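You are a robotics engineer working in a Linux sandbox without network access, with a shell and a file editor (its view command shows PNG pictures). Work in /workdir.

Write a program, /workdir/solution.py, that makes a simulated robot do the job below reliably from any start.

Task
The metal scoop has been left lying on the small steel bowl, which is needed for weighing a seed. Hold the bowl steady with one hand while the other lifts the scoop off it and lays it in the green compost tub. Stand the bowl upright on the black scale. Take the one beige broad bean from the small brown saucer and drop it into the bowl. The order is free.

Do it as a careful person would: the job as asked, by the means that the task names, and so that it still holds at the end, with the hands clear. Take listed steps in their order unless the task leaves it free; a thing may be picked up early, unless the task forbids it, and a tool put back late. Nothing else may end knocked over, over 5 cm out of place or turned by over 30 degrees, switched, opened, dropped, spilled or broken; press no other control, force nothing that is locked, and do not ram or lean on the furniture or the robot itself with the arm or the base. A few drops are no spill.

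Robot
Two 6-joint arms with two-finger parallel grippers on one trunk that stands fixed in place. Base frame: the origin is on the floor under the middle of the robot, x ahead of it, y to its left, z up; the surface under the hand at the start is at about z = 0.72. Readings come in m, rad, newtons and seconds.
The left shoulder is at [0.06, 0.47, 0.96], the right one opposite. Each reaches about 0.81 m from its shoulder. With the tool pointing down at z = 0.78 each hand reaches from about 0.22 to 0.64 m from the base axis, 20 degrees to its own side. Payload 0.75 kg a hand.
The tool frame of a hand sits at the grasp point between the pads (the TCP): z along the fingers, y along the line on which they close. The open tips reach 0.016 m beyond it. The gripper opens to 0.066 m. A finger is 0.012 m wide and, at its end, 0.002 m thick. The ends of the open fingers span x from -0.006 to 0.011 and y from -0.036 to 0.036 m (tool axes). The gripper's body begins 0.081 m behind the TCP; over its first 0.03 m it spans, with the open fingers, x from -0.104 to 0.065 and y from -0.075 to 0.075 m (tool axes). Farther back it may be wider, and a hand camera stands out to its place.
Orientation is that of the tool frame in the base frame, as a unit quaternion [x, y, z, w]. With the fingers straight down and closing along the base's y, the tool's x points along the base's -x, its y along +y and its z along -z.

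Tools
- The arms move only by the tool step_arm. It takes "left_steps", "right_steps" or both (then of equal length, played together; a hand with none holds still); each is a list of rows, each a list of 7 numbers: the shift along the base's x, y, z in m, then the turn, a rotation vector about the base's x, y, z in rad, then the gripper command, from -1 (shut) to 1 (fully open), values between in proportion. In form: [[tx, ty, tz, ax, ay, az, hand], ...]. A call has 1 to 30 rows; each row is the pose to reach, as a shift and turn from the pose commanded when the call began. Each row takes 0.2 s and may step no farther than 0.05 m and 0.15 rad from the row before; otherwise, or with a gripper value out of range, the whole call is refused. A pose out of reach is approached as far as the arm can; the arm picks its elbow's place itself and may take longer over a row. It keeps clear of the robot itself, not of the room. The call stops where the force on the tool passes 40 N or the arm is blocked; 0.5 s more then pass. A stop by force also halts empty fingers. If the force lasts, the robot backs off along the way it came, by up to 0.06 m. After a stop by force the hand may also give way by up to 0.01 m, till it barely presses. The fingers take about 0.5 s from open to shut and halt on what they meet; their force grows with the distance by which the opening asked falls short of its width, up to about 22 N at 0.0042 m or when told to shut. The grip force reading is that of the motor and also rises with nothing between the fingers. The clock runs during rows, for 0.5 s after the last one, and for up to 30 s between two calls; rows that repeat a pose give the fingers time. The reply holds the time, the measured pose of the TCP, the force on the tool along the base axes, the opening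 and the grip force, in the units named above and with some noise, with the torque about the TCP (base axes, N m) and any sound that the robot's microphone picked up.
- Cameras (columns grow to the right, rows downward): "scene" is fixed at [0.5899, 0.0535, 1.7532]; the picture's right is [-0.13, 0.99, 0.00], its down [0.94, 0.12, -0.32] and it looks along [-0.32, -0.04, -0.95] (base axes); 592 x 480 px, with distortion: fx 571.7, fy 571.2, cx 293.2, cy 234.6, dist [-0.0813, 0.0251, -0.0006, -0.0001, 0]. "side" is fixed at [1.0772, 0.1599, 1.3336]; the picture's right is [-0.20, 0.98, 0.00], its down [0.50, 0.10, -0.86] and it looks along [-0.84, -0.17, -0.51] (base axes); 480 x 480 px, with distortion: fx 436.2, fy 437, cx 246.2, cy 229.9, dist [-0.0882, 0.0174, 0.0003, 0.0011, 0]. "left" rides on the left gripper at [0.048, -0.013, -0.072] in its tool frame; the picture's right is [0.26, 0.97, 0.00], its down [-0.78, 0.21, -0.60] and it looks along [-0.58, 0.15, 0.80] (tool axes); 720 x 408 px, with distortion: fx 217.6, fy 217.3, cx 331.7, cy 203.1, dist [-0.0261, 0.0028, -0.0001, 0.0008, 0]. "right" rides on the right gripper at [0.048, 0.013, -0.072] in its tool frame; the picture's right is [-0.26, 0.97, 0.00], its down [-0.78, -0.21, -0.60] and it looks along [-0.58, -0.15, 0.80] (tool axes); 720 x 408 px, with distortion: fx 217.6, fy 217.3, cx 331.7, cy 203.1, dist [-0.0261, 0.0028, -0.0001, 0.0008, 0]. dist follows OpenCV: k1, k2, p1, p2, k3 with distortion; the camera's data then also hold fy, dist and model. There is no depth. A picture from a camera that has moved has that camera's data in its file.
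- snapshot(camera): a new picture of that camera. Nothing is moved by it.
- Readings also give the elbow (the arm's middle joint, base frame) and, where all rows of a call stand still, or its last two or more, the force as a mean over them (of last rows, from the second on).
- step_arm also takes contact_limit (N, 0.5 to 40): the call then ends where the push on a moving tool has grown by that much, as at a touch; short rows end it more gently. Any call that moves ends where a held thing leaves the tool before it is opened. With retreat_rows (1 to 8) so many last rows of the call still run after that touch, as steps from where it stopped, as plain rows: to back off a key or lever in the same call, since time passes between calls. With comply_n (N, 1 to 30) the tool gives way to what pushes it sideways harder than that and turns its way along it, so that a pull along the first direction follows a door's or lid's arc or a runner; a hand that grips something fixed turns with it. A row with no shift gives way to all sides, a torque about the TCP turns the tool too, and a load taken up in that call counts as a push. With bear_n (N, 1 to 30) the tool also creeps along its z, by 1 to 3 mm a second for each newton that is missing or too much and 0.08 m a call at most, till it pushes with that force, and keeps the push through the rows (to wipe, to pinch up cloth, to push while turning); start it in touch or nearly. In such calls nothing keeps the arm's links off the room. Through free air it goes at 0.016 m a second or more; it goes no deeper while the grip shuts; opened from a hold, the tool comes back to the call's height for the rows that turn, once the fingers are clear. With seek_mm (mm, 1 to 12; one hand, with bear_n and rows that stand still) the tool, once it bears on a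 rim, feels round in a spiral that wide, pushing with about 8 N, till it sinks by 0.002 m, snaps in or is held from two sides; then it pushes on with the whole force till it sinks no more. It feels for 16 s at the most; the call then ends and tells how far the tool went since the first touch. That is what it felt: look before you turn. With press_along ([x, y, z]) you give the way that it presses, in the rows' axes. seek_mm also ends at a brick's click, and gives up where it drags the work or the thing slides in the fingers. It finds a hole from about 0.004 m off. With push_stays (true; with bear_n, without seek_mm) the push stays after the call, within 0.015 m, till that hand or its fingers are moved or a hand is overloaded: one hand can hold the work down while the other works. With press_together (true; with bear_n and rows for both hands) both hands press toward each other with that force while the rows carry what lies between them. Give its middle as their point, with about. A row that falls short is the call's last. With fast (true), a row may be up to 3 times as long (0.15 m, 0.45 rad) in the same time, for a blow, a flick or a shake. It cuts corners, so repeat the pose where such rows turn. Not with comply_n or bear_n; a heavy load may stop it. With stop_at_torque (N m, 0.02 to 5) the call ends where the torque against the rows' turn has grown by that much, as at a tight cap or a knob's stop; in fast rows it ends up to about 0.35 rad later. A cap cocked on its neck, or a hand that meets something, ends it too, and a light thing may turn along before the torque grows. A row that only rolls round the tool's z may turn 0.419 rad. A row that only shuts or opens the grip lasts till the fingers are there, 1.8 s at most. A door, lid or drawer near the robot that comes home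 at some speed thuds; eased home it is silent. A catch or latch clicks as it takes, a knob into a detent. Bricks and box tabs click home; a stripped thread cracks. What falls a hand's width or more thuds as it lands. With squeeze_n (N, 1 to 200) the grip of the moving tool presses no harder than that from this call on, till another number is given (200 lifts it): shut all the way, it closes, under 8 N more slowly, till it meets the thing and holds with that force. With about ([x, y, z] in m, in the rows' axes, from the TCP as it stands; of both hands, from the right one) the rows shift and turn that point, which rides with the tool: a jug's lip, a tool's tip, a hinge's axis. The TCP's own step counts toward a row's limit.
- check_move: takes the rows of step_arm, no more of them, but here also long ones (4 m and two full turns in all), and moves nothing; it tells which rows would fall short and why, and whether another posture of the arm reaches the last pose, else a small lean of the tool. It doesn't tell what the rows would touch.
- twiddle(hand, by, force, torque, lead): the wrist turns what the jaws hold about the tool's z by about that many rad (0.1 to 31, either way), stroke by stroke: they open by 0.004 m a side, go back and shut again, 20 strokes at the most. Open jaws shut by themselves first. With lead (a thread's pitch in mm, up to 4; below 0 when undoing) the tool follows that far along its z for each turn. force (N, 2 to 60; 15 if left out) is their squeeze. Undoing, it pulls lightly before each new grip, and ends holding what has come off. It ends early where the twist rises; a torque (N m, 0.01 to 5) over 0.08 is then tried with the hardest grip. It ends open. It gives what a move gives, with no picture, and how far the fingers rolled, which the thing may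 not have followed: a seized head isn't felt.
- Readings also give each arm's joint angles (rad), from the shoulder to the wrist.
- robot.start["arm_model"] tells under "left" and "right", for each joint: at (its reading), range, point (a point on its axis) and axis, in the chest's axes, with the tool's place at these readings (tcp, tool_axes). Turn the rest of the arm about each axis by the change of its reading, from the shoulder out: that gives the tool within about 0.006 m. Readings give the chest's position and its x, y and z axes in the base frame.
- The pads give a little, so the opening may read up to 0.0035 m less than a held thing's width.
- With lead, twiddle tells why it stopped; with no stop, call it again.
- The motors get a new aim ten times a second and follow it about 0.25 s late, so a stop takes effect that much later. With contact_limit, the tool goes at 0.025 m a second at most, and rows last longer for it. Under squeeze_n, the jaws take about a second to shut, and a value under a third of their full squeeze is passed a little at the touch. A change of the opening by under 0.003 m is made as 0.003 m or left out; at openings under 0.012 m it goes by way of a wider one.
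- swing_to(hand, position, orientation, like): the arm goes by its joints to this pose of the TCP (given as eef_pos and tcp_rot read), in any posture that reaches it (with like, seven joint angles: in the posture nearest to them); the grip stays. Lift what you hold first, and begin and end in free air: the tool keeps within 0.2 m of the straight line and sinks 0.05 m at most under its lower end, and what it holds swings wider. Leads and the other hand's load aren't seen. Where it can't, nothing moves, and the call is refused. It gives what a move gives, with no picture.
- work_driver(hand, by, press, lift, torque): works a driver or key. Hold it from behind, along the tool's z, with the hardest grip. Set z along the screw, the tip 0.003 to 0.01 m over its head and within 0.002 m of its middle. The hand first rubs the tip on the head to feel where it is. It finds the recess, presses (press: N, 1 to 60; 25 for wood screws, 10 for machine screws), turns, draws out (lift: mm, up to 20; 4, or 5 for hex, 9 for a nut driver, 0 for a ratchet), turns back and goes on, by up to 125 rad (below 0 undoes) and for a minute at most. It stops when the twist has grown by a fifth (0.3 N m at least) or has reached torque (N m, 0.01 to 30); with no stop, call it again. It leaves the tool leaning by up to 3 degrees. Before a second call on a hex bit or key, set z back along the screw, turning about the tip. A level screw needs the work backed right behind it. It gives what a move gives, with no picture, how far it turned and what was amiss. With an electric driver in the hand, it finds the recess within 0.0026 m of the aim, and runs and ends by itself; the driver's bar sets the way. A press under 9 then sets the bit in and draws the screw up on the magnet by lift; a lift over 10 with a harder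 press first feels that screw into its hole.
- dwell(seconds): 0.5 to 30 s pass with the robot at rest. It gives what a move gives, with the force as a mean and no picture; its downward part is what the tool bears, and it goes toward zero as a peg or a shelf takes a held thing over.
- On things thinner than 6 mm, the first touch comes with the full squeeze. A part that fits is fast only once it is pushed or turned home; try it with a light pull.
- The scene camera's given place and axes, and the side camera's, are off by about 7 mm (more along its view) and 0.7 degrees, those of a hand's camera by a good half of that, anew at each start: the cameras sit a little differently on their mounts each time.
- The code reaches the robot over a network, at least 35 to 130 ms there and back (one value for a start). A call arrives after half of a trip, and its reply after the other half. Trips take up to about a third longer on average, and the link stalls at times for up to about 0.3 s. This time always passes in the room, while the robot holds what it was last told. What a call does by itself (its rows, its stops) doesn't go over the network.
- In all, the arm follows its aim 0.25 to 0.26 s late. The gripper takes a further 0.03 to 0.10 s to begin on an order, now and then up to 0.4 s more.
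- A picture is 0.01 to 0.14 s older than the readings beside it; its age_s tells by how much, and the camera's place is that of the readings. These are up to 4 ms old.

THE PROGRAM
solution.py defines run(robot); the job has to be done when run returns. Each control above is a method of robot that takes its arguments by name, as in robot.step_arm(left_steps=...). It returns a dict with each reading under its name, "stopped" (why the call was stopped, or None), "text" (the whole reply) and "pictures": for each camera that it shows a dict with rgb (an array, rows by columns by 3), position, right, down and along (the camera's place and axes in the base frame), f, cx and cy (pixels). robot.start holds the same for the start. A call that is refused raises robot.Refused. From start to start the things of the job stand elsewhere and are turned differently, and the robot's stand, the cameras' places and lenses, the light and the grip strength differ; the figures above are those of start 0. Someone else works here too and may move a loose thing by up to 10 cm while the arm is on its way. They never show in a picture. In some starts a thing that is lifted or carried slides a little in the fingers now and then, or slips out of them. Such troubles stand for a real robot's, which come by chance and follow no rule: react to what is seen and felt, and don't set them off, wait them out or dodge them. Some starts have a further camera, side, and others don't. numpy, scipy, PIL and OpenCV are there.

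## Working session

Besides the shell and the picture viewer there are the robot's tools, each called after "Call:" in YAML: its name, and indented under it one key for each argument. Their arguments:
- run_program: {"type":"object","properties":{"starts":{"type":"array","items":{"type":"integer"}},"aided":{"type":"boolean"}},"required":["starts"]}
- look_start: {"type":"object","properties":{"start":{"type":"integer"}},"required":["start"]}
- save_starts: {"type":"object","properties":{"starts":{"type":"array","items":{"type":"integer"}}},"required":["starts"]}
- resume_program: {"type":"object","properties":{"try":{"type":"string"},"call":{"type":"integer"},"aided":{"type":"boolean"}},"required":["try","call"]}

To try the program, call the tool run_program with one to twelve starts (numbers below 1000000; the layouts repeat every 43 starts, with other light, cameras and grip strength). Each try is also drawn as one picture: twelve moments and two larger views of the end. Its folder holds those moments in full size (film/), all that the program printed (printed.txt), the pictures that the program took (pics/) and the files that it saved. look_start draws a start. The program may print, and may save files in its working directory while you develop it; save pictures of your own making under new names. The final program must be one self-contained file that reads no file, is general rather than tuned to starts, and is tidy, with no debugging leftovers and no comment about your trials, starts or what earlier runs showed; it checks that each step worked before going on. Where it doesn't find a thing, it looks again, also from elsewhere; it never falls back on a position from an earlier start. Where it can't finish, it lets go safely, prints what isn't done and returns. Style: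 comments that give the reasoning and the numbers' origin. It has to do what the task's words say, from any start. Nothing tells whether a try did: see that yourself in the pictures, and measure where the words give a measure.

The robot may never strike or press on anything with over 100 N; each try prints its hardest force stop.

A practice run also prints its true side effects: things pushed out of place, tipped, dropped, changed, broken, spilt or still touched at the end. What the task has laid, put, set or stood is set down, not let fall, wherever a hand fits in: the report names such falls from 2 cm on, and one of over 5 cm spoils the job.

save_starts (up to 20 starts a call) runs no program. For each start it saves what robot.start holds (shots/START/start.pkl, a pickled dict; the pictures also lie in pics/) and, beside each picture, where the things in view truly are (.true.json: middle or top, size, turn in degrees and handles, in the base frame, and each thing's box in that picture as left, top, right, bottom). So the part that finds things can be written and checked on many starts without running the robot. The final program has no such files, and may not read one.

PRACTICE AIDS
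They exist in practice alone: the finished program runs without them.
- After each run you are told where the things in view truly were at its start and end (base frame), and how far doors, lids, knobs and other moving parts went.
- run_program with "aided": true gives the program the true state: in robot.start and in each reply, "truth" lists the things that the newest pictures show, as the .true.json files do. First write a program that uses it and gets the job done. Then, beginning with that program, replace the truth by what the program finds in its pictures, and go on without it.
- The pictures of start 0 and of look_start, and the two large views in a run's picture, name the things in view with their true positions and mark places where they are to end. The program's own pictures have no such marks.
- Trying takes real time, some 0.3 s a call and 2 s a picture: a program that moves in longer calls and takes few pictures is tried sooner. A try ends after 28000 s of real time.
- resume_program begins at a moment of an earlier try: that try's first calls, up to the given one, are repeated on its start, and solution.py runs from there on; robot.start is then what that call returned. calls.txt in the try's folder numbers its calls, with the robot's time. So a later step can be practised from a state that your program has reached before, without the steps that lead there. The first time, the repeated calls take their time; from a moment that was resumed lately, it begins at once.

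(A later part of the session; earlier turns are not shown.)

View /tmp/v039.png

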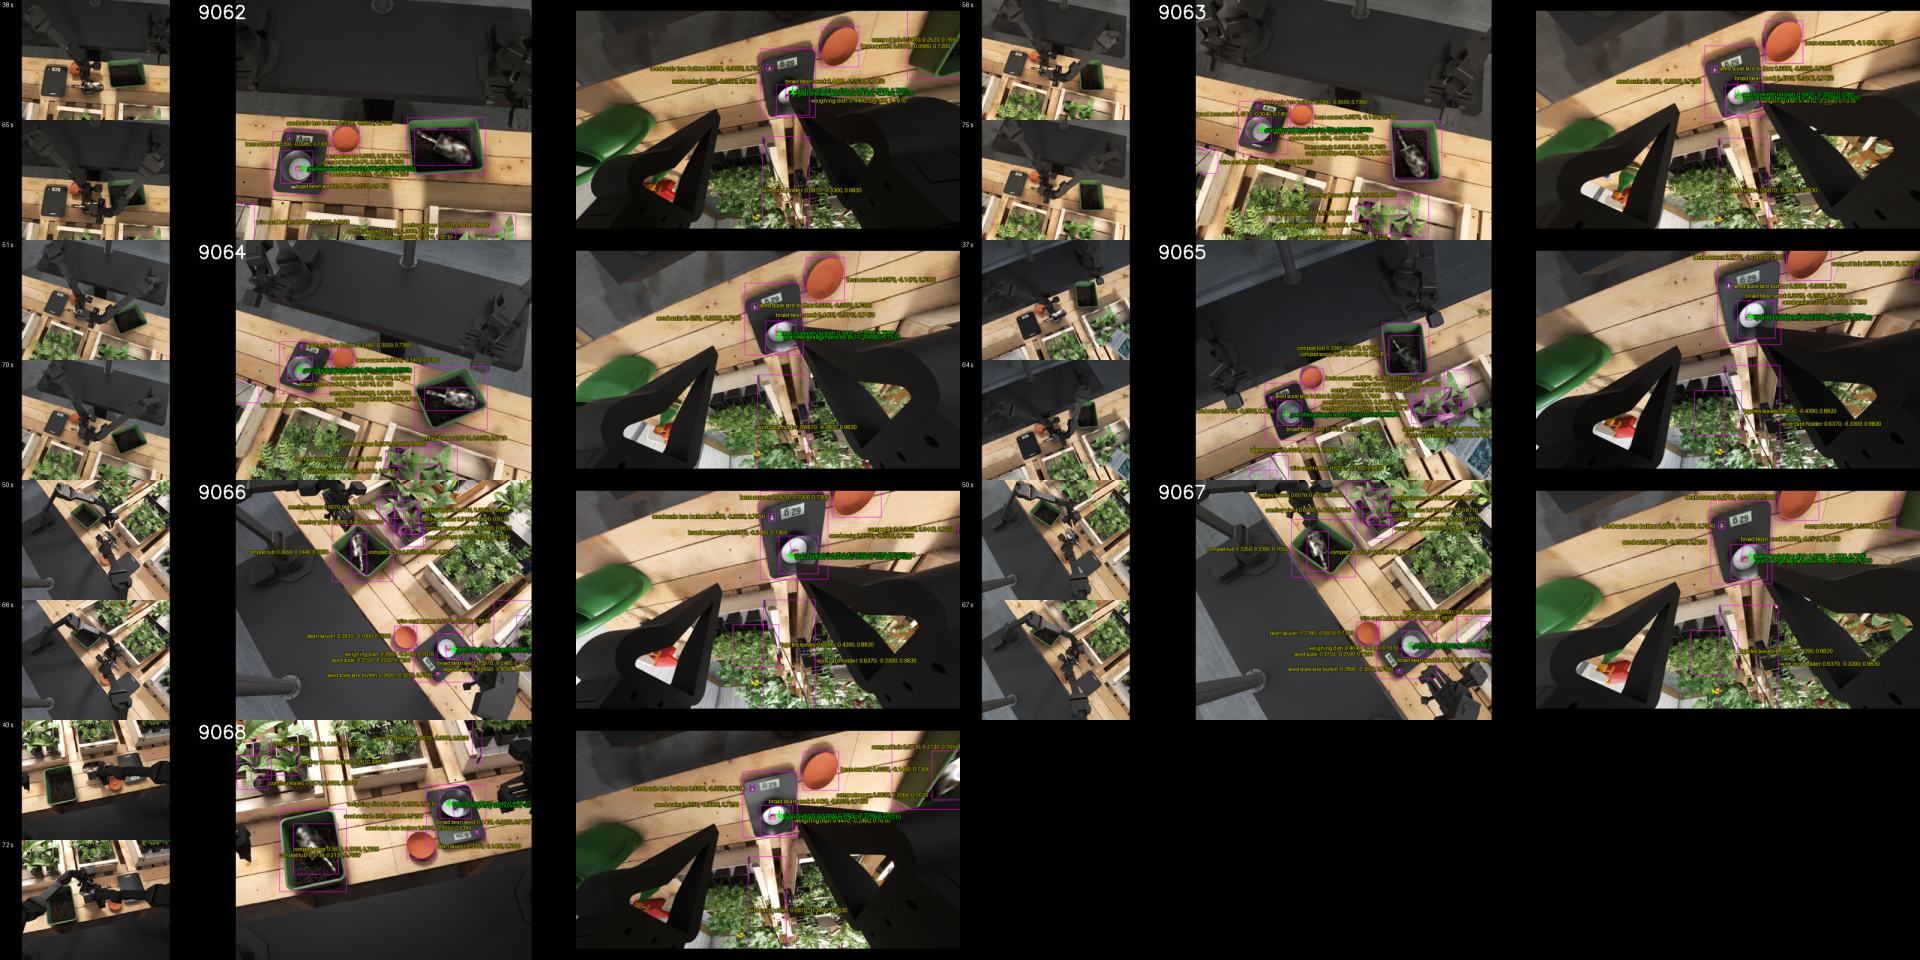

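View /tmp/v040.png

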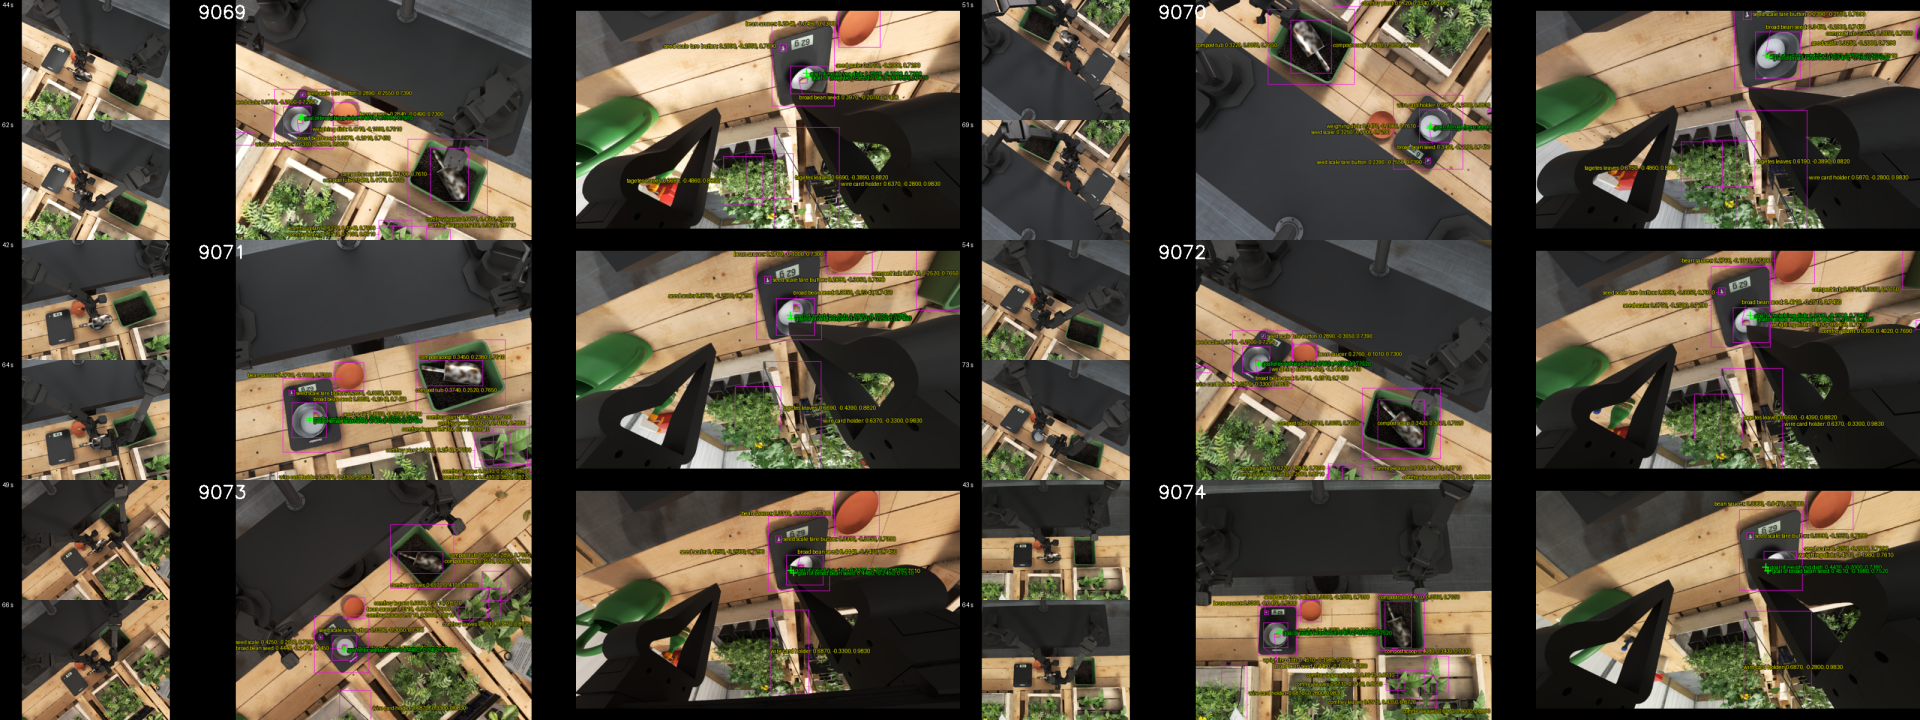

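View /tmp/v041.png

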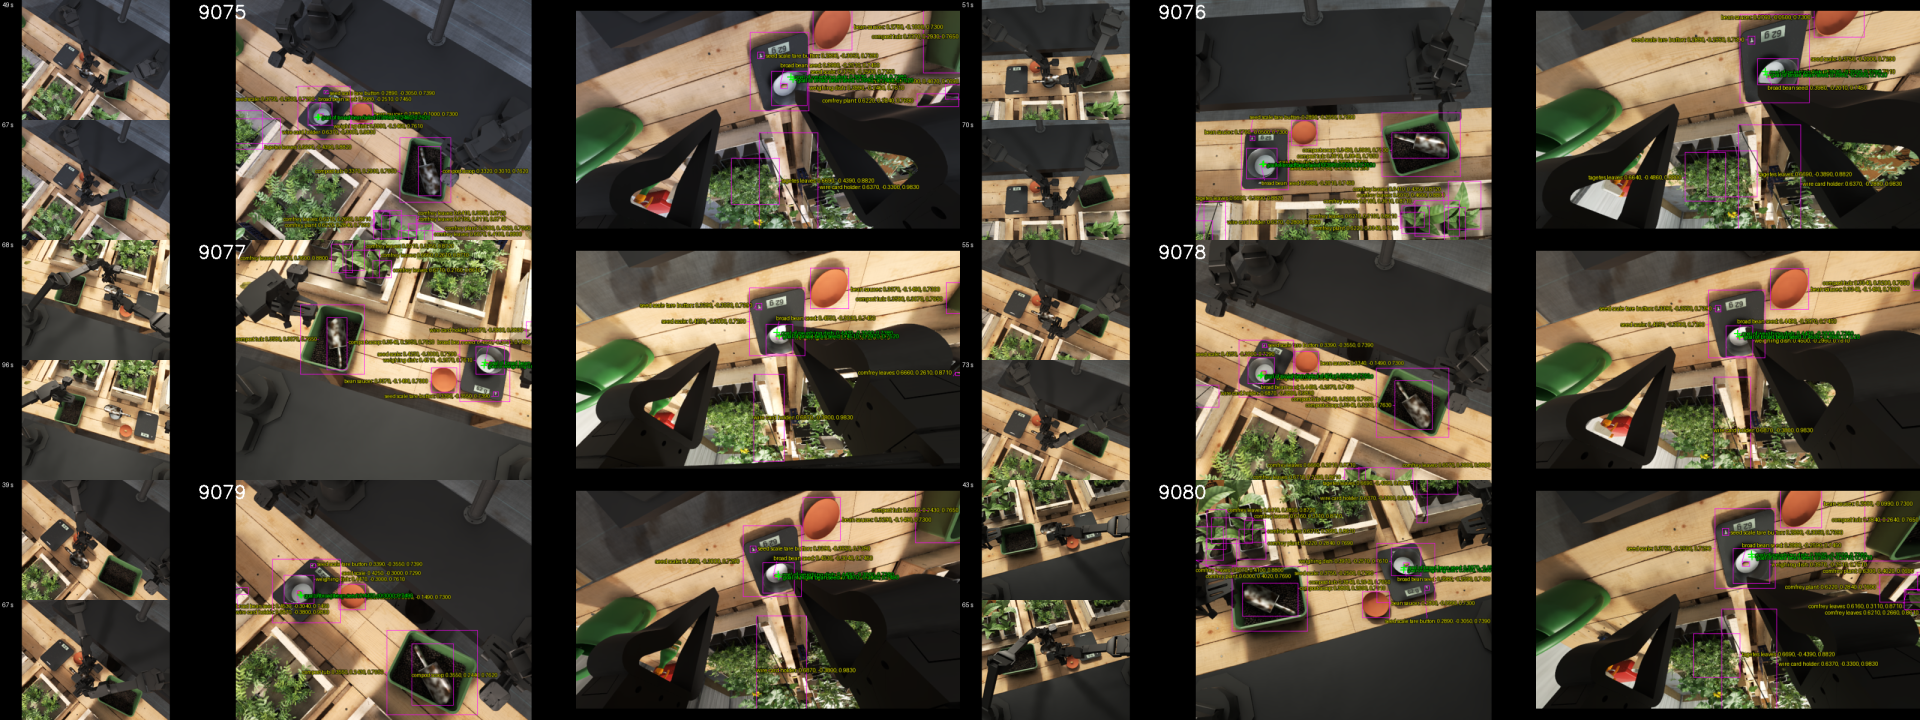

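```bash
cd /workdir && ls runs/041_start9077 runs/041_start9077/pics runs/041_start9077/film && cat runs/041_start9077/printed.txt && wc -l runs/041_start9077/calls.txt
```

```text
runs/041_start9077:
calls.txt
film
film.png
pics
printed.txt
solution.py

runs/041_start9077/film:
00_0s.png
01_12s.png
02_41s.png
03_68s.png
04_96s.png
05_129s.png
06_175s.png
07_219s.png
08_263s.png
09_316s.png
10_409s.png
11_460s.png

runs/041_start9077/pics:
000_left.json
000_left.png
000_right.json
000_right.png
000_scene.json
000_scene.png
000_side.json
000_side.png
004_scene.json
004_scene.png
006_left.json
006_left.png
008_scene.json
008_scene.png
009_side.json
009_side.png
010_scene.json
010_scene.png
012_right.json
012_right.png
015_scene.json
015_scene.png
017_right.json
017_right.png
022_right.json
022_right.png
024_right.json
024_right.png
027_right.json
027_right.png
037_left.json
037_left.png
043_left.json
043_left.png
046_left.json
046_left.png
054_left.json
054_left.png
068_left.json
068_left.png
070_scene.json
070_scene.png
071_side.json
071_side.png
074_right.json
074_right.png
078_left.json
078_left.png
080_left.json
080_left.png
083_left.json
083_left.png
086_left.json
086_left.png
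088_left.json
088_left.png
095_left.json
095_left.png
098_scene.json
098_scene.png
099_side.json
099_side.png
101_right.json
101_right.png
105_right.json
105_right.png
108_right.json
108_right.png
110_right.json
110_right.png
119_left.json
119_left.png
133_left.json
133_left.png
135_scene.json
135_scene.png
136_side.json
136_side.png
138_right.json
138_right.png
142_right.json
142_right.png
144_right.json
144_right.png
146_right.json
146_right.png
156_left.json
156_left.png
162_left.json
162_left.png
164_left.json
164_left.png
180_scene.json
180_scene.png
185_scene.json
185_scene.png
220_left.json
220_left.png
222_scene.json
222_scene.png
223_side.json
223_side.png
225_right.json
225_right.png
229_right.json
229_right.png
231_right.json
231_right.png
232_right.json
232_right.png
247_right.json
247_right.png
250_scene.json
250_scene.png
252_right.json
252_right.png
254_right.json
254_right.png
257_right.json
257_right.png
259_right.json
259_right.png
261_right.json
261_right.png
274_right.json
274_right.png
282_right.json
282_right.png
284_right.json
284_right.png
move_scoop: the left hand does not reach [ 0.47 -0.05  0.86]
move_scoop: the bowl with the scoop is not where it was
move_scoop: the scoop is not to be seen
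move_scoop: the bowl with the scoop is not where it was
Done.
251 runs/041_start9077/calls.txt
```

View /workdir/runs/041_start9077/film.png

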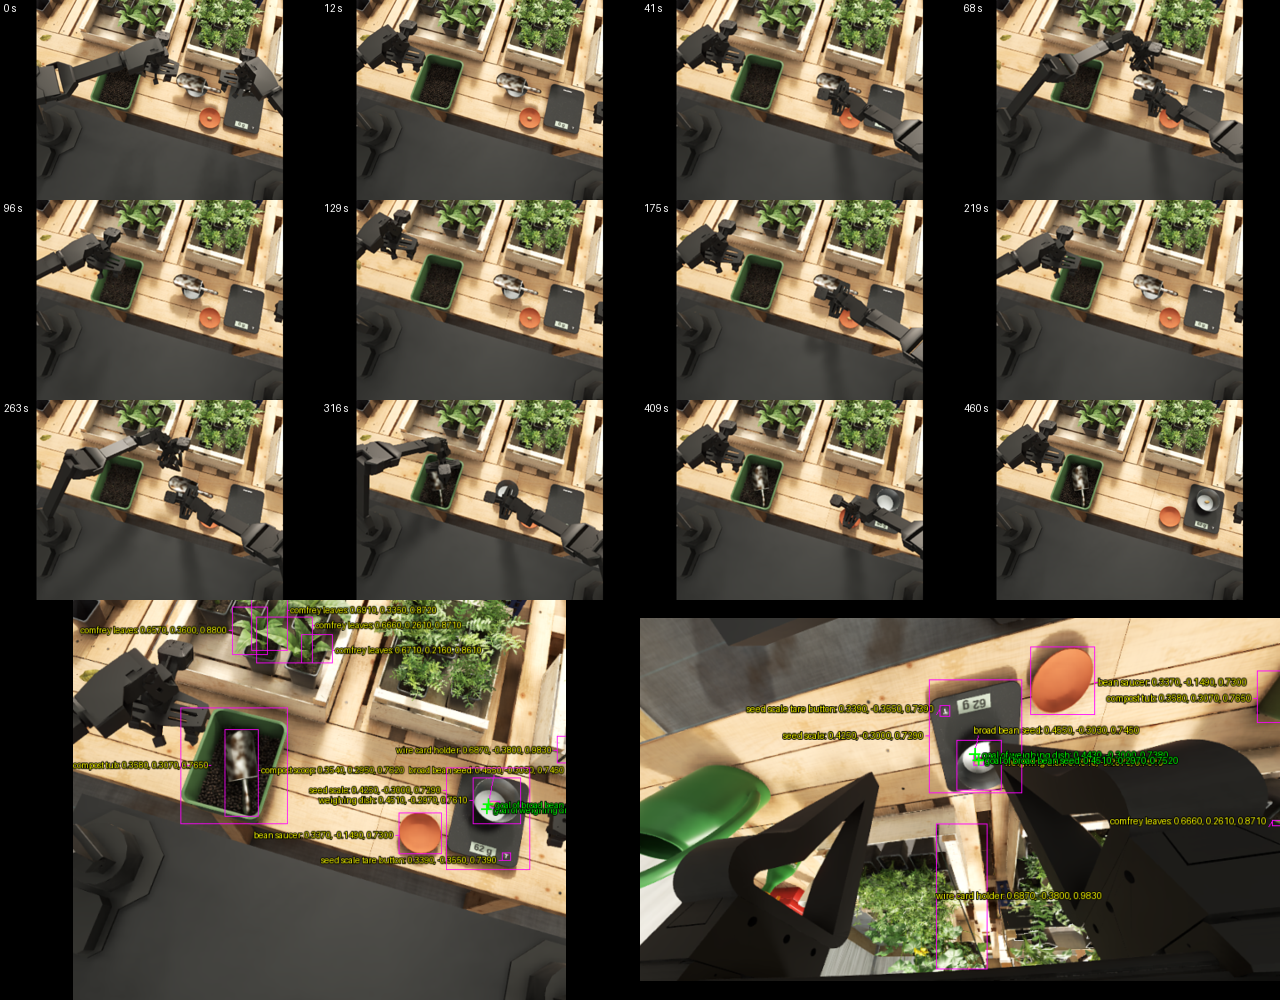

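```bash
cd /workdir && wc -l src/*.py && cat src/f_job.py
```

```text
  117 src/a_head.py
  197 src/b_arm.py
  123 src/c_shapes.py
  308 src/d_view.py
  210 src/e_hand.py
  721 src/f_job.py
   75 src/z_debug.py
    1 src/z_faults.py
    1 src/z_tubs.py
 1753 total


# ---------------------------------------------------------------- the job

# How far a loose scoop may be off a guess, in place and in turn (rad).
LOOSE = np.array([0.04, 0.04, 0.025, 0.4, 0.4, 0.4])
# The same for one that lies askew on the bowl: the rim keeps its height and pitch, but lets it roll.
ASKEW = np.array([0.02, 0.02, 0.003, 0.15, 0.5, 0.3])
# Compost and shadows fit a grey outline with a quality of up to 0.4, so a thing found anew has to do better.
CLUTTER = 0.44


def pinch(rim, outward, slope, lean, depth):
    """The pose in which the fingertips are `depth` along the fingers beyond a wall's rim."""
    R = astride(outward, slope, lean)
    return Place(rim + R[:, 2] * depth - R @ TIPS, R)


def near_side(stack):
    """The level way across the scoop on the bowl that points toward the robot."""
    across = heading(stack.yaw + 90)
    return across if across[0] < 0 else -across


def handle_shows(view, scoop):
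    """Whether a scoop that was fitted to a view has a handle where it ought to be."""
    handle = view.fit_slanted(SCOOP_HANDLE, scoop, ASKEW / 10, (1.5,))
    FOUND(SCOOP_HANDLE, handle)
    return handle.quality > SCOOP_HANDLE.sure


def berth(tub, points):
    """The shift that puts these points on the tub's base with most room to its walls and the deck; and that room."""
    ways = np.vstack([tub.R.T[:2], -tub.R.T[:2], heading(180)])
    # The tub's flaring walls guide a scoop in, but it would stay lying on the deck: 6 mm more for that.
    walls = np.r_[TUB_INSIDE, TUB_INSIDE, tub.p[0] - FREE_X[0] - 0.006] - (points @ ways.T).max(0)
    steps = np.arange(-0.12, 0.12, 0.002)       # half the tub's length either way
    shifts = box(steps, steps, (-points[:, 2].min(),))
    gaps = walls - shifts @ ways.T
    # A soft least gap, so that the other gaps are evened out as well.
    best = np.exp(-gaps / 0.005).sum(1).argmin()
    return tub.p + shifts[best], gaps[best].min()


class Job:
    """The three steps, their checks and what is known of the things.

    Each step first looks at how things stand, so it can be called again after a mishap.
    """

    def __init__(self, robot):
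        self.robot = robot
        self.left, self.right = Hand(robot, "left"), Hand(robot, "right")
        self.fixed = [camera for camera in ("scene", "side") if camera in robot.start["pictures"]]
        self.places = {}        # where each thing was last seen or let go, by its name
        self.tub_marks = {}     # where each fixed camera saw the tub at that time
        self.attitude = None    # the left hand's tilt in the tub, with its camera toward x
        self.stack = STACK      # the bowl with the scoop, as that lies on it
        self.set_down = set()   # the shapes that have been let go at their goal
        self.failures = 0       # of the step in hand

    # ------------------------------------------------------------ finding things

    def overview(self, camera):
        """A fixed camera's picture, with the arms and the deck left out."""
        picture = self.robot.snapshot(camera=camera)["pictures"][camera]
        view = View(picture)
        view.hide(self.left.bulk() + self.right.bulk() + [DECK])
        LOOK(camera, picture, view)
        return view

    def hints(self, hand, shape, height):
        """Places to look at: the last known one, what the fixed cameras show, then all along the bench."""
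        if shape.name in self.places:
            yield Place([*self.places[shape.name].p[:2], height], self.places[shape.name].R)
        for camera in self.fixed:
            if not hand.load:
                hand.park()
            # 45 cm round this point takes in all of the bench that the hand can work on.
            found = self.overview(camera).find(shape, Place([MID_X, 0.1 * hand.sign, height], np.eye(3)), 0.45)
            FOUND(shape, found)
            if found.quality > 0.8 * max(shape.sure, CLUTTER):
                yield Place([*found.p[:2], height], found.R)
        if not hand.load:
            for y in (0.1, 0.3, -0.1):      # the looks overlap by half
                yield Place([MID_X, y * hand.sign, height], np.eye(3))

    def spot(self, hand, shape, view, hint, reach=0.18):
        """A thing's place in a hand's view, noted, or None if it does not show there.

        The usual reach allows for a thing moved by 10 cm and for the error of a hint. Half of the
        outline has to be in sight, or a tenth where the load fills the picture.
        """
        found = view.track(shape, hint) if hand.load else view.find(shape, hint, reach)
        FOUND(shape, found)
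        if found.quality < max(shape.sure, CLUTTER) or found.sight < (0.1 if hand.load else 0.5):
            return None
        hand.tip, self.places[shape.name] = found.tip, found
        return found

    def locate(self, hand, shape, height=BENCH, outlook=None):
        """Find a thing with a hand's camera. Returns that view; a loaded hand looks from `outlook(place)`."""
        for hint in self.hints(hand, shape, height):
            if hand.load:
                hand.carry(hand.nearest(hand.as_read(outlook(hint))))
            view = hand.look() if hand.load else hand.look_over(hint.p)
            if self.spot(hand, shape, view, hint):
                return view
        raise Trouble(f"the {shape.name} is not to be seen")

    def follow(self, hand, shape, slack):
        """Look at a thing again; it has to lie within `slack` of where it was. Returns the view.

        A bowl that is held stays put, so it is not sought farther off: seen from low down,
        the scale behind it fits its outline as well.
        """
        view, last = hand.look(), self.places[shape.name]
        found = view.track(shape, last, slack if shape is self.stack and self.right.load else MOVED)
        FOUND(shape, found)
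        if found.quality > shape.sure:
            hand.tip, self.places[shape.name] = found.tip, found
        if found.quality <= shape.sure or apart(found, last) > slack:
            raise Trouble(f"the {shape.name} is not where it was")
        return view

    def close_in(self, hand, grasp, see, stages, within):
        """Go toward the pose `grasp()` in stages, looking anew at each. Returns that pose.

        The joints have play that the readings do not show, so a sideways step right before
        the thing cannot be trusted. The last stage is therefore approached again until the
        picture shows the fingers in line, `within` so much along the way that they close.
        """
        def stage(distance, slack):
            hand.go(hand.as_read(grasp()).back(distance), max(0.04, 1.2 * distance))
            see(slack)

        # The reading's error changes by up to 4 cm with the posture, but little between stages.
        for distance, slack in zip(stages, (0.05, 0.025, 0.025)):
            stage(distance, slack)
        for _ in range(4):
            pose = hand.as_read(grasp())
            miss = np.abs(pose.inverse().of(hand.pose.p))
            MISS(miss)
            if miss[1] < within and miss[0] < 0.005:
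                return pose
            hand.go(pose.back(stages[-1] + 0.012), 0.04, learn=False)
            stage(stages[-1], 0.025)
        raise Trouble(f"the {hand.side} hand does not get in line")

    # ------------------------------------------------------------ the scoop

    def hold_bowl(self, shape):
        """Pinch the rim on the robot's side, where the scoop leaves it free."""
        hand = self.right

        def grasp(lean):
            bowl = self.places[shape.name]
            outward = near_side(bowl) if shape is self.stack else heading(side)
            rim = bowl.p + outward * BOWL_RADIUS + UP * BOWL_HEIGHT
            return pinch(rim, outward, BOWL_SLOPE, lean, 0.016)     # the upper third of the wall

        # A bare bowl within 16 cm of the deck leaves the hand no room behind it, and is taken from the left.
        side = 180 if self.places[shape.name].p[0] > FREE_X[0] + 0.16 else 90
        # A lean of 16 degrees keeps 3 cm from the left gripper; more gains reach, less bends the wrist.
        lean = hand.first_fit((16, 24, 32, 38, 8, 0), grasp)
        STEP('to bowl', hand)
        hand.opening = 0.019    # the inner finger has 23 mm between the rim and the scoop
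        pose = self.close_in(hand, lambda: grasp(lean), lambda slack: self.follow(hand, shape, slack),
                             (0.12, 0.06, 0.027), 0.003)
        if hand.enter(pose):
            raise Trouble("a fingertip has met the bowl")
        hand.take(BOWL, grasp(lean).inverse() @ self.places[shape.name])

    def wall_grasp(self, slope):
        """The left hand on the scoop's far wall, leaning toward the mouth as far as its camera lets it."""
        scoop, far = self.places[STACK.name] @ self.stack.lie, -near_side(self.places[STACK.name])
        # At the trough's second station the wall is highest, and near the scoop's balance.
        rim = scoop.of([0.016, 0.0369 * np.sign(far @ scoop.R[:, 1]), 0.0153])
        return pinch(rim, far, slope, 40, 0.023)

    def draw_bowl(self, shift):
        """Slide the held bowl along the bench, let it settle and grip it anew."""
        hand = self.right
        hand.go(hand.pose.moved(shift + 0.001 * UP), 0.02)
        self.places[STACK.name] = self.places[STACK.name].moved(shift)
        hand.release(0.012)
        hand.take(BOWL, hand.hold)

    def take_scoop(self):
        """Pinch the scoop on the bowl, which the right hand holds."""
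        hand = self.left
        hand.opening = 0.026    # a centimetre of room on either side of the curved wall
        hand.go(hand.nearest(hand.as_read(self.wall_grasp(5)).back(0.13)))
        self.follow(hand, self.stack, 0.07)     # the two hands' readings differ by up to 5 cm

        def short(slope):
            # At full reach friction alone reads 32 of the 40 N that stop the arm; 12 mm less make it 27.
            return hand.overreach(hand.as_read(self.wall_grasp(slope))) + 0.012

        # Sloping outward keeps the hands apart, but each degree costs 2 mm of reach.
        slope = 8 - np.clip(short(8) / 0.002, 0, 6)
        MISS((slope, short(slope) * 1000))
        if short(slope) > 0.005:
            self.draw_bowl(unit((hand.shoulder - self.right.pose.p) * [1, 1, 0]) * short(slope))
        pose = self.close_in(hand, lambda: self.wall_grasp(slope), lambda slack: self.follow(hand, self.stack, slack),
                             (0.075, 0.042), 0.004)
        if hand.enter(pose):
            raise Trouble("a fingertip has met the scoop")
        self.right.rest_a_while()
        self.right.check_grip()
        # A level scoop's wall flares by 34 degrees where it is pinched; the scoop rolls till that lies along the pads.
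        stack, pose = self.places[STACK.name], self.wall_grasp(slope)
        scoop, near = stack @ self.stack.lie, near_side(stack)
        flare = np.radians(34) + np.arcsin(scoop.R[2, 1]) * np.sign(near @ scoop.R[:, 1])
        rolled = Place(np.zeros(3), turn(np.cross(near, UP) @ pose.R * (np.radians(slope) - flare)))
        hand.take(SCOOP, rolled @ pose.inverse() @ scoop)
        self.places[SCOOP.name] = hand.true_pose() @ hand.hold
        # In the tub the hand may lean by 29 degrees, or its camera would meet the rim.
        self.attitude = astride(heading(-90), 5, 29)

    def lift_scoop(self):
        """Up off the bowl, then out from under the right gripper, which hangs 9 cm over the scoop."""
        hand = self.left
        for shift, speed in (([0.0, 0.005, 0.04], 0.05), ([0.01, 0.05, 0.075], 0.1), ([0.0, 0.14, 0.09], 0.12)):
            if hand.pose.p[1] < hand.taken.p[1] + shift[1] + 0.015:     # not back to a point already passed
                hand.go(hand.taken.moved(shift), speed)
                STEP('scooplift', hand)
        hand.check_grip()

    def seek_scoop(self, view, shape, near, reach):
        """The place of a scoop that may lie at any slant within `reach` of a point, or None."""
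        starts = []
        for plan in view.candidates(shape, np.array([*near[:2], BENCH + 0.05]), reach, 6):
            # Height, pitch and roll: on its back or side, leaning on the bowl or the tub, or across either.
            for height, pitch, roll in ((0.025, -6, 0), (0.037, 0, 90), (0.037, 0, -90), (0.07, -25, 0),
                                        (0.07, 25, 0), (0.09, 15, 90), (0.09, 15, -90), (0.09, 0, 0)):
                ray = plan.p - view.eye
                starts.append(Place(view.eye + ray * (BENCH + height - view.eye[2]) / ray[2],
                                    plan.R @ turn([0, np.radians(pitch), 0]) @ turn([np.radians(roll), 0, 0])))
        # All starts are fitted roughly, and the best eight of them finely.
        for offsets, keep in (((6.0, 3.0), 8), ((3.0, 1.5), 1)):
            fits = [view.fit_slanted(shape, start, LOOSE, offsets) for start in starts]
            starts = sorted(fits, key=lambda fit: -fit.score)[:keep]
        FOUND(shape, starts[0])
        # Any straight edge fits one side of it, so four fifths of the outline have to be in sight.
        return starts[0] if starts[0].quality > shape.sure and starts[0].sight > 0.8 else None

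    def locate_scoop(self):
        """Find a scoop that has got away. Returns the shape by which it showed.

        The bare bowl would pass for the scoop's body, so it is left out till nothing else remains.
        """
        hand, tub, bowl = self.left, self.places[TUB.name].p, self.places[STACK.name].p
        cover = padded(bowl + BOWL.corners, 0.015)
        last, fits = self.places.get(SCOOP.name, self.places[STACK.name] @ ON_BOWL).p, []
        for near in (last, (bowl + tub) / 2, tub + [0, 0.1, 0], bowl - [0, 0.05, 0], bowl):
            # From a little farther out, since the fingers hide what lies 6 cm beyond the point.
            view = hand.look_over(near + [0.035, 0, 0])
            if near is not bowl:
                view.hide([view.as_seen(cover, view.tip)])
            for shape in (SCOOP, LIGHT_SCOOP):
                found = self.seek_scoop(view, shape, near, 0.18)
                if found and found.p[0] < FREE_X[1] and handle_shows(view, found):
                    fits.append((found.quality - shape.sure, found, shape))
            # Clutter may get 0.06 over the least quality, so a fit like that waits for the other looks.
            if any(margin > 0.07 for margin, _, _ in fits):
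                break
        if not fits:
            raise Trouble("the scoop is not to be seen")
        _, self.places[SCOOP.name], shape = max(fits, key=lambda fit: fit[0])
        return shape

    def pick_up_scoop(self, shape):
        """Take a scoop that has got away by its neck, where it balances whichever way up it lies."""
        hand = self.left

        def see(slack):
            view, last = hand.look(), self.places[SCOOP.name]
< truncated lines 289-407 >
..., and the scoop may have slid by 2 cm and rolled by 0.4 rad.
        starts = [Place(rough.p, R) @ ON_BOWL @ Place([along, 0.02 * way, 0], turn([-0.4 * way, 0, 0]))
                  for R in (rough.R, self.places[STACK.name].R) for along in (0, 0.02) for way in (-1, 0, 1)]
        scoop = max((view.fit_slanted(SCOOP, start, ASKEW, LADDERS[1]) for start in starts), key=lambda fit: fit.score)
        FOUND(SCOOP, scoop)
        if not handle_shows(view, scoop):
            return None
        view.hide([view.as_seen(padded(scoop.of(corners), 0.002), view.tip) for corners, _ in SCOOP.parts])
        bowl = view.best(BOWL, [Place(rough.p, about_z(scoop.yaw))])
        FOUND(BOWL, bowl)
        # With its middle 35 mm from the bowl's, the scoop would tip off the rim.
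        return (Stack(bowl.inverse() @ scoop), bowl) if apart(scoop, bowl) < 0.035 else None

    def scoop_on_bowl(self):
        """Whether the scoop lies on the bowl, within 35 degrees of the bench's length. Notes how it lies."""
        last = self.places[STACK.name]
        view = self.right.look_over(last.p + [0.035, 0, 0])
        rough = view.find(STACK, last, 0.12)
        FOUND(STACK, rough)
        # Lying as at first it fits with a quality of 0.48 or more.
        found = (STACK, rough) if rough.quality > 0.47 else self.fit_askew(view, rough)
        if not found or abs(wrap(found[1].yaw - 90, 180)) > 35:
            return False
        self.stack, self.places[STACK.name] = found
        self.right.tip = rough.tip
        return True

    def move_scoop(self):
        """The first step. The right hand keeps the bowl from before the scoop is touched."""
        left, right = self.left, self.right
        if STACK.name not in self.places or (SCOOP.name not in self.places and self.failures < 2):
            if not right.load:
                left.park()
                self.locate(right, STACK)
                self.hold_bowl(STACK)
            self.take_scoop()
        elif not left.load:
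            # It was missed twice, has slipped or lies badly: free the way, then see where it is.
            right.let_go()
            if self.scoop_seen_in_tub():
                return
            if self.scoop_on_bowl():
                self.hold_bowl(self.stack)
                self.take_scoop()
            else:
                right.park()
                shape = self.locate_scoop()
                if self.in_tub(self.places[SCOOP.name]):
                    return
                self.pick_up_scoop(shape)
        if right.load:
            self.lift_scoop()
        self.lay_scoop()
        if not self.scoop_seen_in_tub():
            raise Trouble("the scoop does not lie in the tub")

    # ------------------------------------------------------------ the bowl

    def stand_bowl(self):
        """Lift the held bowl over the saucer's height, carry it over the pan and lower it till it stands."""
        hand = self.right
        if hand.pose.p[2] < hand.taken.p[2] + 0.02:
            hand.go(hand.pose.moved(UP * 0.04), 0.05)
        hand.check_hold()
        STEP('bowllift', hand)

        def over(scale, height):
            # With the hand at this side of the bowl, its camera looks across the scale; near
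            # the deck it has to be farther round.
            side = 130 if scale.p[0] > FREE_X[0] + 0.12 else 90
            turned = about_z(side - azimuth_of(hand.hold.inverse().p))
            return Place(scale.of(PAN + UP * height), turned) @ hand.hold.inverse()

        def outlook(scale):
            # From 5 cm short of the pan the camera sees the display and a corner past the bowl.
            pose = over(scale, 0.035)
            return pose.moved(pose.R[:, 0] * [0.05, 0.05, 0])

        self.locate(hand, SCALE, outlook=outlook)
        hand.go(hand.as_read(over(self.places[SCALE.name], 0.025)), 0.06)
        hand.check_hold()
        self.follow(hand, SCALE, 0.025)
        pose = hand.as_read(over(self.places[SCALE.name], 0.01))
        hand.go(pose, 0.04)
        STEP('overpan', hand)
        if not hand.lower(pose, 0.03):
            raise Trouble("the bowl does not meet the pan")
        STEP('onscale', hand)
        self.places[BOWL.name] = Place((hand.true_pose() @ hand.hold).p, np.eye(3))
        hand.release(0.018)
        self.set_down.add(BOWL)
        STEP('stood', hand)

    def bowl_on_scale(self):
        """How far from the pan's middle the bowl stands, or None if it is not upright on the scale; and the view."""
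        view = self.locate(self.right, SCALE)
        scale = self.places[SCALE.name]
        pan = Place(scale.of(PAN), np.eye(3))
        view.settle(scale.tip, 0.004)
        bowl = self.spot(self.right, BOWL_ON_SCALE, view, pan, 0.08)
        return bowl and apart(bowl, pan), view

    def move_bowl(self):
        """The second step. A bowl that is not in the hand is taken from wherever it stands."""
        hand = self.right
        if not hand.load:
            off = self.bowl_on_scale()[0]
            if off is not None and off < ON_PAN:
                return
            if off is None:
                self.places.setdefault(BOWL.name, self.places[STACK.name])
                self.locate(hand, BOWL)
            self.hold_bowl(BOWL if off is None else BOWL_ON_SCALE)
        self.stand_bowl()
        off = self.bowl_on_scale()[0]
        if off is None or off > ON_PAN:
            raise Trouble("the bowl does not stand on the scale's pan")

    # ------------------------------------------------------------ the bean

    def bean_in(self, shape, floor, slack):
        """Look at a dish again. Returns whether the bean lies on its floor, and notes where."""
        view = self.follow(self.right, shape, slack)
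        dish = self.places[shape.name]
        view.settle(dish.tip, 0.001)
        found = view.find(BEAN, dish.moved(UP * floor), 0.035)
        FOUND(BEAN, found)
        there = found.quality > BEAN.sure and apart(found, dish) < 0.04     # either floor is 38 mm in radius at most
        if there:
            self.places[BEAN.name] = found
        return there

    def bean_at(self, guess, slack):
        """Look for the bean on the bench or the scale. Returns whether it lies near a guess, and notes where."""
        view = self.right.look()
        view.settle(self.right.tip, 0.001)
        on_scale = (np.abs(self.places[SCALE.name].inverse().of(guess.p)) < SCALE.corners.max(0))[:2].all()
        found = view.find(STRAY_BEAN, Place([*guess.p[:2], BENCH + SCALE_HEIGHT * on_scale], guess.R), slack)
        FOUND(STRAY_BEAN, found)
        there = found.quality > STRAY_BEAN.sure
        if there:
            self.places[BEAN.name] = found
        return there

    def locate_stray_bean(self):
        """Search round where it was lost, the saucer and the bowl, and look closer at whatever might be it."""
        hand = self.right
        for near in [self.places[name].p for name in (BEAN.name, SAUCER.name, BOWL.name) if name in self.places]:
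            view = hand.look_over(near + [0.035, 0, 0])
            view.settle(hand.tip, 0.004)
            for _ in range(3):
                found = view.find(STRAY_BEAN, Place([*near[:2], BENCH], np.eye(3)), 0.2)
                FOUND(STRAY_BEAN, found)
                if found.quality < 0.8 * STRAY_BEAN.sure:
                    break
                hand.hover(found.p)
                if self.bean_at(found, 0.04):
                    return
                view.hide([view.as_seen(padded([found.p], 0.03), view.tip)])
        raise Trouble("the bean is not to be seen")

    def take_bean(self, still_there):
        """Pinch the bean across its width, with the fingertips down on what it lies on."""
        hand = self.right

        def see(slack):
            if not still_there(slack):
                raise Trouble("the bean is not where it was")

        def grasp(posture):
            bean, (skew, lean, tip) = self.places[BEAN.name], posture
            # Of the two ways round, the one nearer to -120 degrees suits the wrist's roll and clears the deck.
            side = -120 + wrap(bean.yaw + 120, 180) + skew
            R = turn(-np.radians(tip) * heading(side)) @ leaning(side + 180, lean, side)
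            # As the hand leans, only the lower corner of a fingertip gets below the bean's widest line.
            return Place(bean.p - R @ (TIPS - [0.00015 * lean, 0, 0]), R)

        # Best is a hand straight down, across the bean. Near the deck it has to tip, lean or be skewed.
        postures = (0, 0, 0), (0, 0, 3), (0, 0, 6), (0, 15, 3), (-15, 25, 6), (-30, 25, 6), (-30, 35, 6)
        posture = hand.first_fit(postures, grasp)
        MISS(posture)
        STEP('to bean', hand)
        hand.opening = 0.028    # 6 mm of room on either side of the bean
        pose = self.close_in(hand, lambda: grasp(posture), see, (0.12, 0.05, 0.02), 0.003).moved(UP * 0.006)
        hand.go(pose, 0.03, learn=False)
        if not hand.lower(pose, 0.02):
            raise Trouble("the fingertips do not meet what the bean lies on")
        STEP('bean0', hand)
        # 10 N hold a seed of a gram or two many times over, and are less apt to flick it out than 22.
        hand.take(BEAN, Place(TIPS, np.diag([1.0, -1.0, -1.0])), 10)
        hand.go(hand.pose.moved(UP * 0.03), 0.05)
        hand.check_grip()
        STEP('beanlift', hand)

    def draw_saucer(self):
        """Hook the shut fingertips inside the saucer's far wall and draw it out from the deck."""
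        hand = self.right
        R = turn([0, np.radians(10), 0]) @ SIDEWAYS     # leaning away from the deck

        def hook(saucer, radius):
            return Place(saucer.p + [radius, 0, SAUCER_FLOOR + 0.006] - R @ TIPS, R)

        hand.opening = 0
        pose = self.close_in(hand, lambda: hook(self.places[SAUCER.name], 0.024),
                             lambda slack: self.follow(hand, SAUCER, slack), (0.04,), 0.005)
        hand.enter(pose)
        saucer = self.places[SAUCER.name]
        self.places[SAUCER.name] = saucer = Place([ROOMY_X, *saucer.p[1:]], saucer.R)
        # 6 mm over the floor, the fingertips meet the wall 34 mm from the middle.
        hand.go(hand.as_read(hook(saucer, 0.034)), 0.02, learn=False)
        STEP('drawn', hand)
        hand.go(hand.as_read(hook(saucer, 0.028)).back(0.02), 0.04)

    def fetch_bean(self):
        """Take the bean from the saucer or, if it has got away, from where it lies."""
        hand = self.right
        self.locate(hand, SAUCER)
        hand.hover(self.places[SAUCER.name].p)
        in_saucer = self.bean_in(SAUCER, SAUCER_FLOOR, 0.05)
        # The last 7 mm are made up by tipping the hand.
        if in_saucer and self.places[SAUCER.name].p[0] < ROOMY_X - 0.007:
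            self.draw_saucer()
            hand.hover(self.places[SAUCER.name].p)
            in_saucer = self.bean_in(SAUCER, SAUCER_FLOOR, 0.05)
        if in_saucer:
            self.take_bean(lambda slack: self.bean_in(SAUCER, SAUCER_FLOOR, slack))
        else:
            self.locate_stray_bean()
            self.take_bean(lambda slack: self.bean_at(self.places[BEAN.name], slack))

    def drop_bean(self):
        """Carry the bean in 25 mm over the rim and let it go 1 cm over the floor, so that it cannot bounce out."""
        hand = self.right

        def over(bowl):
            return Place(bowl.p + UP * (BOWL_FLOOR + 0.014) - SIDEWAYS @ TIPS, SIDEWAYS)

        self.locate(hand, BOWL_ON_SCALE, BENCH + SCALE_HEIGHT, lambda bowl: over(bowl).back(0.055))
        pose = hand.as_read(over(self.places[BOWL.name]))
        # The fingers have 27 mm of room at the rim, so from within 2 cm they can go straight in.
        if apart(pose, hand.pose) > 0.02:
            pose = self.close_in(hand, lambda: over(self.places[BOWL.name]),
                                 lambda slack: self.follow(hand, BOWL_ON_SCALE, slack), (0.055,), 0.005)
        hand.go(pose, 0.05)
        STEP('inbowl', hand)
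        hand.release(hand.gap + 0.012)
        hand.go(pose.back(0.08), 0.08)

    def bean_in_bowl(self):
        self.right.hover(self.places[BOWL.name].p)
        return self.bean_in(BOWL_ON_SCALE, BOWL_FLOOR, 0.05)

    def move_bean(self):
        """The third step. Someone may shift the bowl while the hand is away, so it is checked on the pan again."""
        if self.right.load is not BEAN:
            if BEAN.name in self.places:
                self.move_bowl()
                if self.bean_in_bowl():
                    return
            self.fetch_bean()
        self.drop_bean()
        self.move_bowl()
        if not self.bean_in_bowl():
            raise Trouble("the bean does not lie in the bowl")

    # ------------------------------------------------------------ the whole

    def survey(self):
        """Find the tub and the scale while the hands are empty and their cameras see well."""
        self.left.park()
        self.right.park()
        self.find_tub()
        self.locate(self.right, SCALE)

    def recover(self):
        """After a mishap: note where a load was lost, and take empty hands out of the way."""
        for hand in (self.left, self.right):
            hand.rest_a_while()
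            if hand.load and hand.gap < EMPTY:
                self.places[hand.load.name] = Place((hand.true_pose() @ hand.hold).p, np.eye(3))
                hand.load = None
            if not hand.load:
                hand.grip(max(hand.opening, 0.019))     # enough to free a rim, and not so wide as to push things
                hand.withdraw()

    def attempt(self, step):
        """Try a step up to five times. Returns whether it worked."""
        for count in range(5):
            self.failures = count
            try:
                if count:
                    self.recover()
                step()
                return True
            except (Trouble, self.robot.Refused) as trouble:
                print(f"{step.__name__}: {trouble}")
                TROUBLE(self, trouble)
        return False

    def let_go(self):
        """Leave both hands empty and clear of the things."""
        for hand in (self.left, self.right):
            self.attempt(hand.let_go)

    def do(self):
        """Work through the steps. After one that fails, go on only if its thing has at least been set down."""
        ready, undone = self.attempt(self.survey), []
        for step, shape, text in ((self.move_scoop, SCOOP, "scoop laid in the tub"),
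                                  (self.move_bowl, BOWL, "bowl stood on the scale"),
                                  (self.move_bean, BEAN, "bean dropped into the bowl")):
            if not (ready and self.attempt(step)):
                undone.append(text)
                ready = shape in self.set_down
                self.let_go()
        self.let_go()
        print("Not done: " + "; ".join(undone) if undone else "Done.")


def run(robot):
    job = Job(robot)
    BEGIN(job)
    try:
        job.do()
    finally:
        END(job)
```

```bash
cd /workdir && python - <<'E'
import cv2, numpy as np
d='runs/041_start9077/pics/'
names=['037_left','043_left','046_left','054_left','074_right','101_right','119_left','138_right','156_left']
ims=[]
for n in names:
    im=cv2.imread(d+n+'.png'); im=cv2.resize(im,(640,363)); cv2.putText(im,n,(5,25),0,0.8,(0,255,255),2); ims.append(im)
cv2.imwrite('/tmp/v.png',np.vstack([np.hstack(ims[i:i+3]) for i in range(0,9,3)]))
E
cut -c1-170 runs/041_start9077/calls.txt | sed -n 25,60p; sed -n 286,410p src/f_job.py
```

```text
25 39.7 s step_arm
26 40.7 s step_arm
27 41.7 s step_arm
28 43.8 s step_arm
29 50.0 s step_arm
30 50.0 s snapshot
31 53.4 s step_arm
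32 55.3 s step_arm
33 57.3 s step_arm
34 59.1 s step_arm
35 59.1 s snapshot
36 62.5 s step_arm
37 62.5 s snapshot
38 64.6 s step_arm
39 66.5 s step_arm
40 68.5 s step_arm
41 69.8 s step_arm
42 70.6 s step_arm
43 72.8 s step_arm
44 72.8 s snapshot
45 74.6 s step_arm
46 76.4 s step_arm
47 77.2 s step_arm
48 79.1 s step_arm
49 81.1 s step_arm
50 83.0 s step_arm
51 89.0 s step_arm
52 95.7 s step_arm
53 97.5 s step_arm
54 97.5 s snapshot
55 100.0 s step_arm
56 100.1 s snapshot
57 100.9 s snapshot
58 107.0 s step_arm
59 107.0 s snapshot
60 111.8 s step_arm
        def grasp(posture):
            scoop, (side, lean) = self.places[SCOOP.name], posture
            return Place(scoop.of([-0.055, 0, 0.006]), leaning(0, lean, scoop.yaw + side))

        # With its camera toward 140 degrees the left wrist is in the middle of its roll.
        sides = sorted((0, 180), key=lambda side: abs(wrap(self.places[SCOOP.name].yaw + side - 140)))
        posture = hand.first_fit([(side, lean) for lean in (0, 15, -20, 30) for side in sides], grasp)
        hand.opening = 0.042    # a centimetre of room on either side of the handle
        hand.enter(self.close_in(hand, lambda: grasp(posture), see, (0.14, 0.08, 0.05), 0.005))
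        hand.take(SCOOP, hand.true_pose().inverse() @ self.places[SCOOP.name])
        # It goes into the tub with its length level.
        length = leaning(0, 0, 0) @ hand.hold.R[:, 0]
        self.attitude = turn([0, np.arctan(length[2] / length[0]), 0]) @ leaning(0, 0, 0)
        hand.go(hand.pose.moved(UP * 0.03), 0.05)

    def find_tub(self):
        """Find the tub with the left hand, and note where the fixed cameras see it then."""
        view = self.locate(self.left, TUB)
        self.left.park()
        self.tub_marks = {}
        for camera in self.fixed:
            self.tub_marks[camera] = self.tub_from(camera)
        return view

    def tub_from(self, camera):
        """The tub as a fixed camera sees it, or None if less than a third of it shows."""
        view = self.overview(camera)
        view.height_doubt = 0.002
        found = view.track(TUB, self.places[TUB.name])
        FOUND(TUB, found)
        return found if found.quality > 0.9 * TUB.sure and found.sight > 0.33 else None

    def tub_now(self):
        """The tub's place. The held scoop fills the hand's picture, so a fixed camera tells whether it was moved."""
        tub = self.places[TUB.name]
        for camera in self.fixed:
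            now, then = self.tub_from(camera), self.tub_marks.get(camera)
            if now:
                # Fixed and hand cameras differ by 3.5 cm at most, and a fit wavers by 8 mm and 4 degrees.
                then = then if then and apart(then, tub) < 0.035 else tub
                swing = wrap(now.yaw - then.yaw, 180)
                if apart(now, then) > 0.008 or abs(swing) > 4:
                    return Place(tub.p + (now.p - then.p) * [1, 1, 0], about_z(swing) @ tub.R)
                break
        return tub

    def lay_scoop(self):
        """Carry the scoop over the tub, see that the tub is still there, and lower it onto the compost."""
        hand = self.left

        def placed(tub, azimuth):
            R = about_z(azimuth) @ self.attitude
            p, room = berth(tub, hand.hold.of(SCOOP.corners) @ R.T)
            return Place(p, R), room

        def aim(tub):
            """The hand's pose with the scoop's lowest point at the tub's base.

            The scoop is as long as the tub's floor, so it goes in on a diagonal. With the camera
            toward 65 degrees the hand leans neither over the crates nor into its own arm; that
            gives way, by 10 degrees a millimetre, where the scoop has less than 8 mm of room.
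            """
            azimuths = [tub.yaw + end + way * angle for end in (0, 180) for way in (1, -1) for angle in (30, 40)]
            azimuths.sort(key=lambda a: abs(wrap(a - 65)) - 10000 * min(placed(tub, a)[1], 0.008))
            azimuth = hand.first_fit(azimuths, lambda a: placed(tub, a)[0].moved(UP * COMPOST))
            MISS((wrap(azimuth), placed(tub, azimuth)[1] * 1000))
            return hand.as_read(placed(tub, azimuth)[0])

        tub = self.tub_now()
        for _ in range(3):
            pose = aim(tub)
            hand.carry(pose.moved(UP * (TUB_HEIGHT + 0.03)))
            STEP('nearTub', hand)
            aimed, tub = tub, self.tub_now()
            if apart(aimed, tub) < 0.015 and abs(wrap(aimed.yaw - tub.yaw, 180)) < 6:
                break
        else:
            raise Trouble("the tub does not stay where it is")
        hand.go(pose.moved(UP * (TUB_HEIGHT + 0.012)), 0.05)
        pose = pose.moved(UP * (COMPOST + 0.012))
        hand.go(pose, 0.06, learn=False)
        STEP('intub0', hand)
        # The scoop may give in the fingers unfelt, but 5 cm down it lies on the compost in any case.
        hand.lower(pose, 0.05)
        STEP('intub', hand)
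        self.places[TUB.name], self.tub_marks = tub, {}
        self.places[SCOOP.name] = hand.true_pose() @ hand.hold
        hand.release(hand.gap + 0.021)
        self.set_down.add(SCOOP)
        STEP('released', hand)

    def in_tub(self, scoop):
        """Whether all of a scoop lies within the tub's rim, and its middle 15 mm below it.

        Where its wall mirrors the compost it looks smaller, and so up to 3 cm lower than it is.
        """
        inside = self.places[TUB.name].inverse() @ scoop
        plan = np.abs(inside.of(SCOOP.corners))[:, :2]
        return 0 < inside.p[2] < TUB_HEIGHT - 0.015 and (plan < TUB.corners.max(0)[:2] + 0.005).all()

    def scoop_seen_in_tub(self):
        """Look into the tub from above. Its own outline tells how that picture is tipped."""
        view = self.find_tub()
        tub = self.places[TUB.name]
        view.settle(tub.tip, 0.006)
        scoop = self.seek_scoop(view, LIGHT_SCOOP, tub.p, 0.08)
        return scoop and self.in_tub(scoop)

    def fit_askew(self, view, rough):
        """Fit the scoop and the bowl under it one by one. Returns their shape and place, or None for a bare bowl."""
        view.settle(rough.tip, 0.002)
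        # The rough fit's turn may be wrong, and the scoop may have slid by 2 cm and rolled by 0.4 rad.
        starts = [Place(rough.p, R) @ ON_BOWL @ Place([along, 0.02 * way, 0], turn([-0.4 * way, 0, 0]))
                  for R in (rough.R, self.places[STACK.name].R) for along in (0, 0.02) for way in (-1, 0, 1)]
        scoop = max((view.fit_slanted(SCOOP, start, ASKEW, LADDERS[1]) for start in starts), key=lambda fit: fit.score)
        FOUND(SCOOP, scoop)
        if not handle_shows(view, scoop):
            return None
        view.hide([view.as_seen(padded(scoop.of(corners), 0.002), view.tip) for corners, _ in SCOOP.parts])
        bowl = view.best(BOWL, [Place(rough.p, about_z(scoop.yaw))])
        FOUND(BOWL, bowl)
        # With its middle 35 mm from the bowl's, the scoop would tip off the rim.
        return (Stack(bowl.inverse() @ scoop), bowl) if apart(scoop, bowl) < 0.035 else None

    def scoop_on_bowl(self):
```

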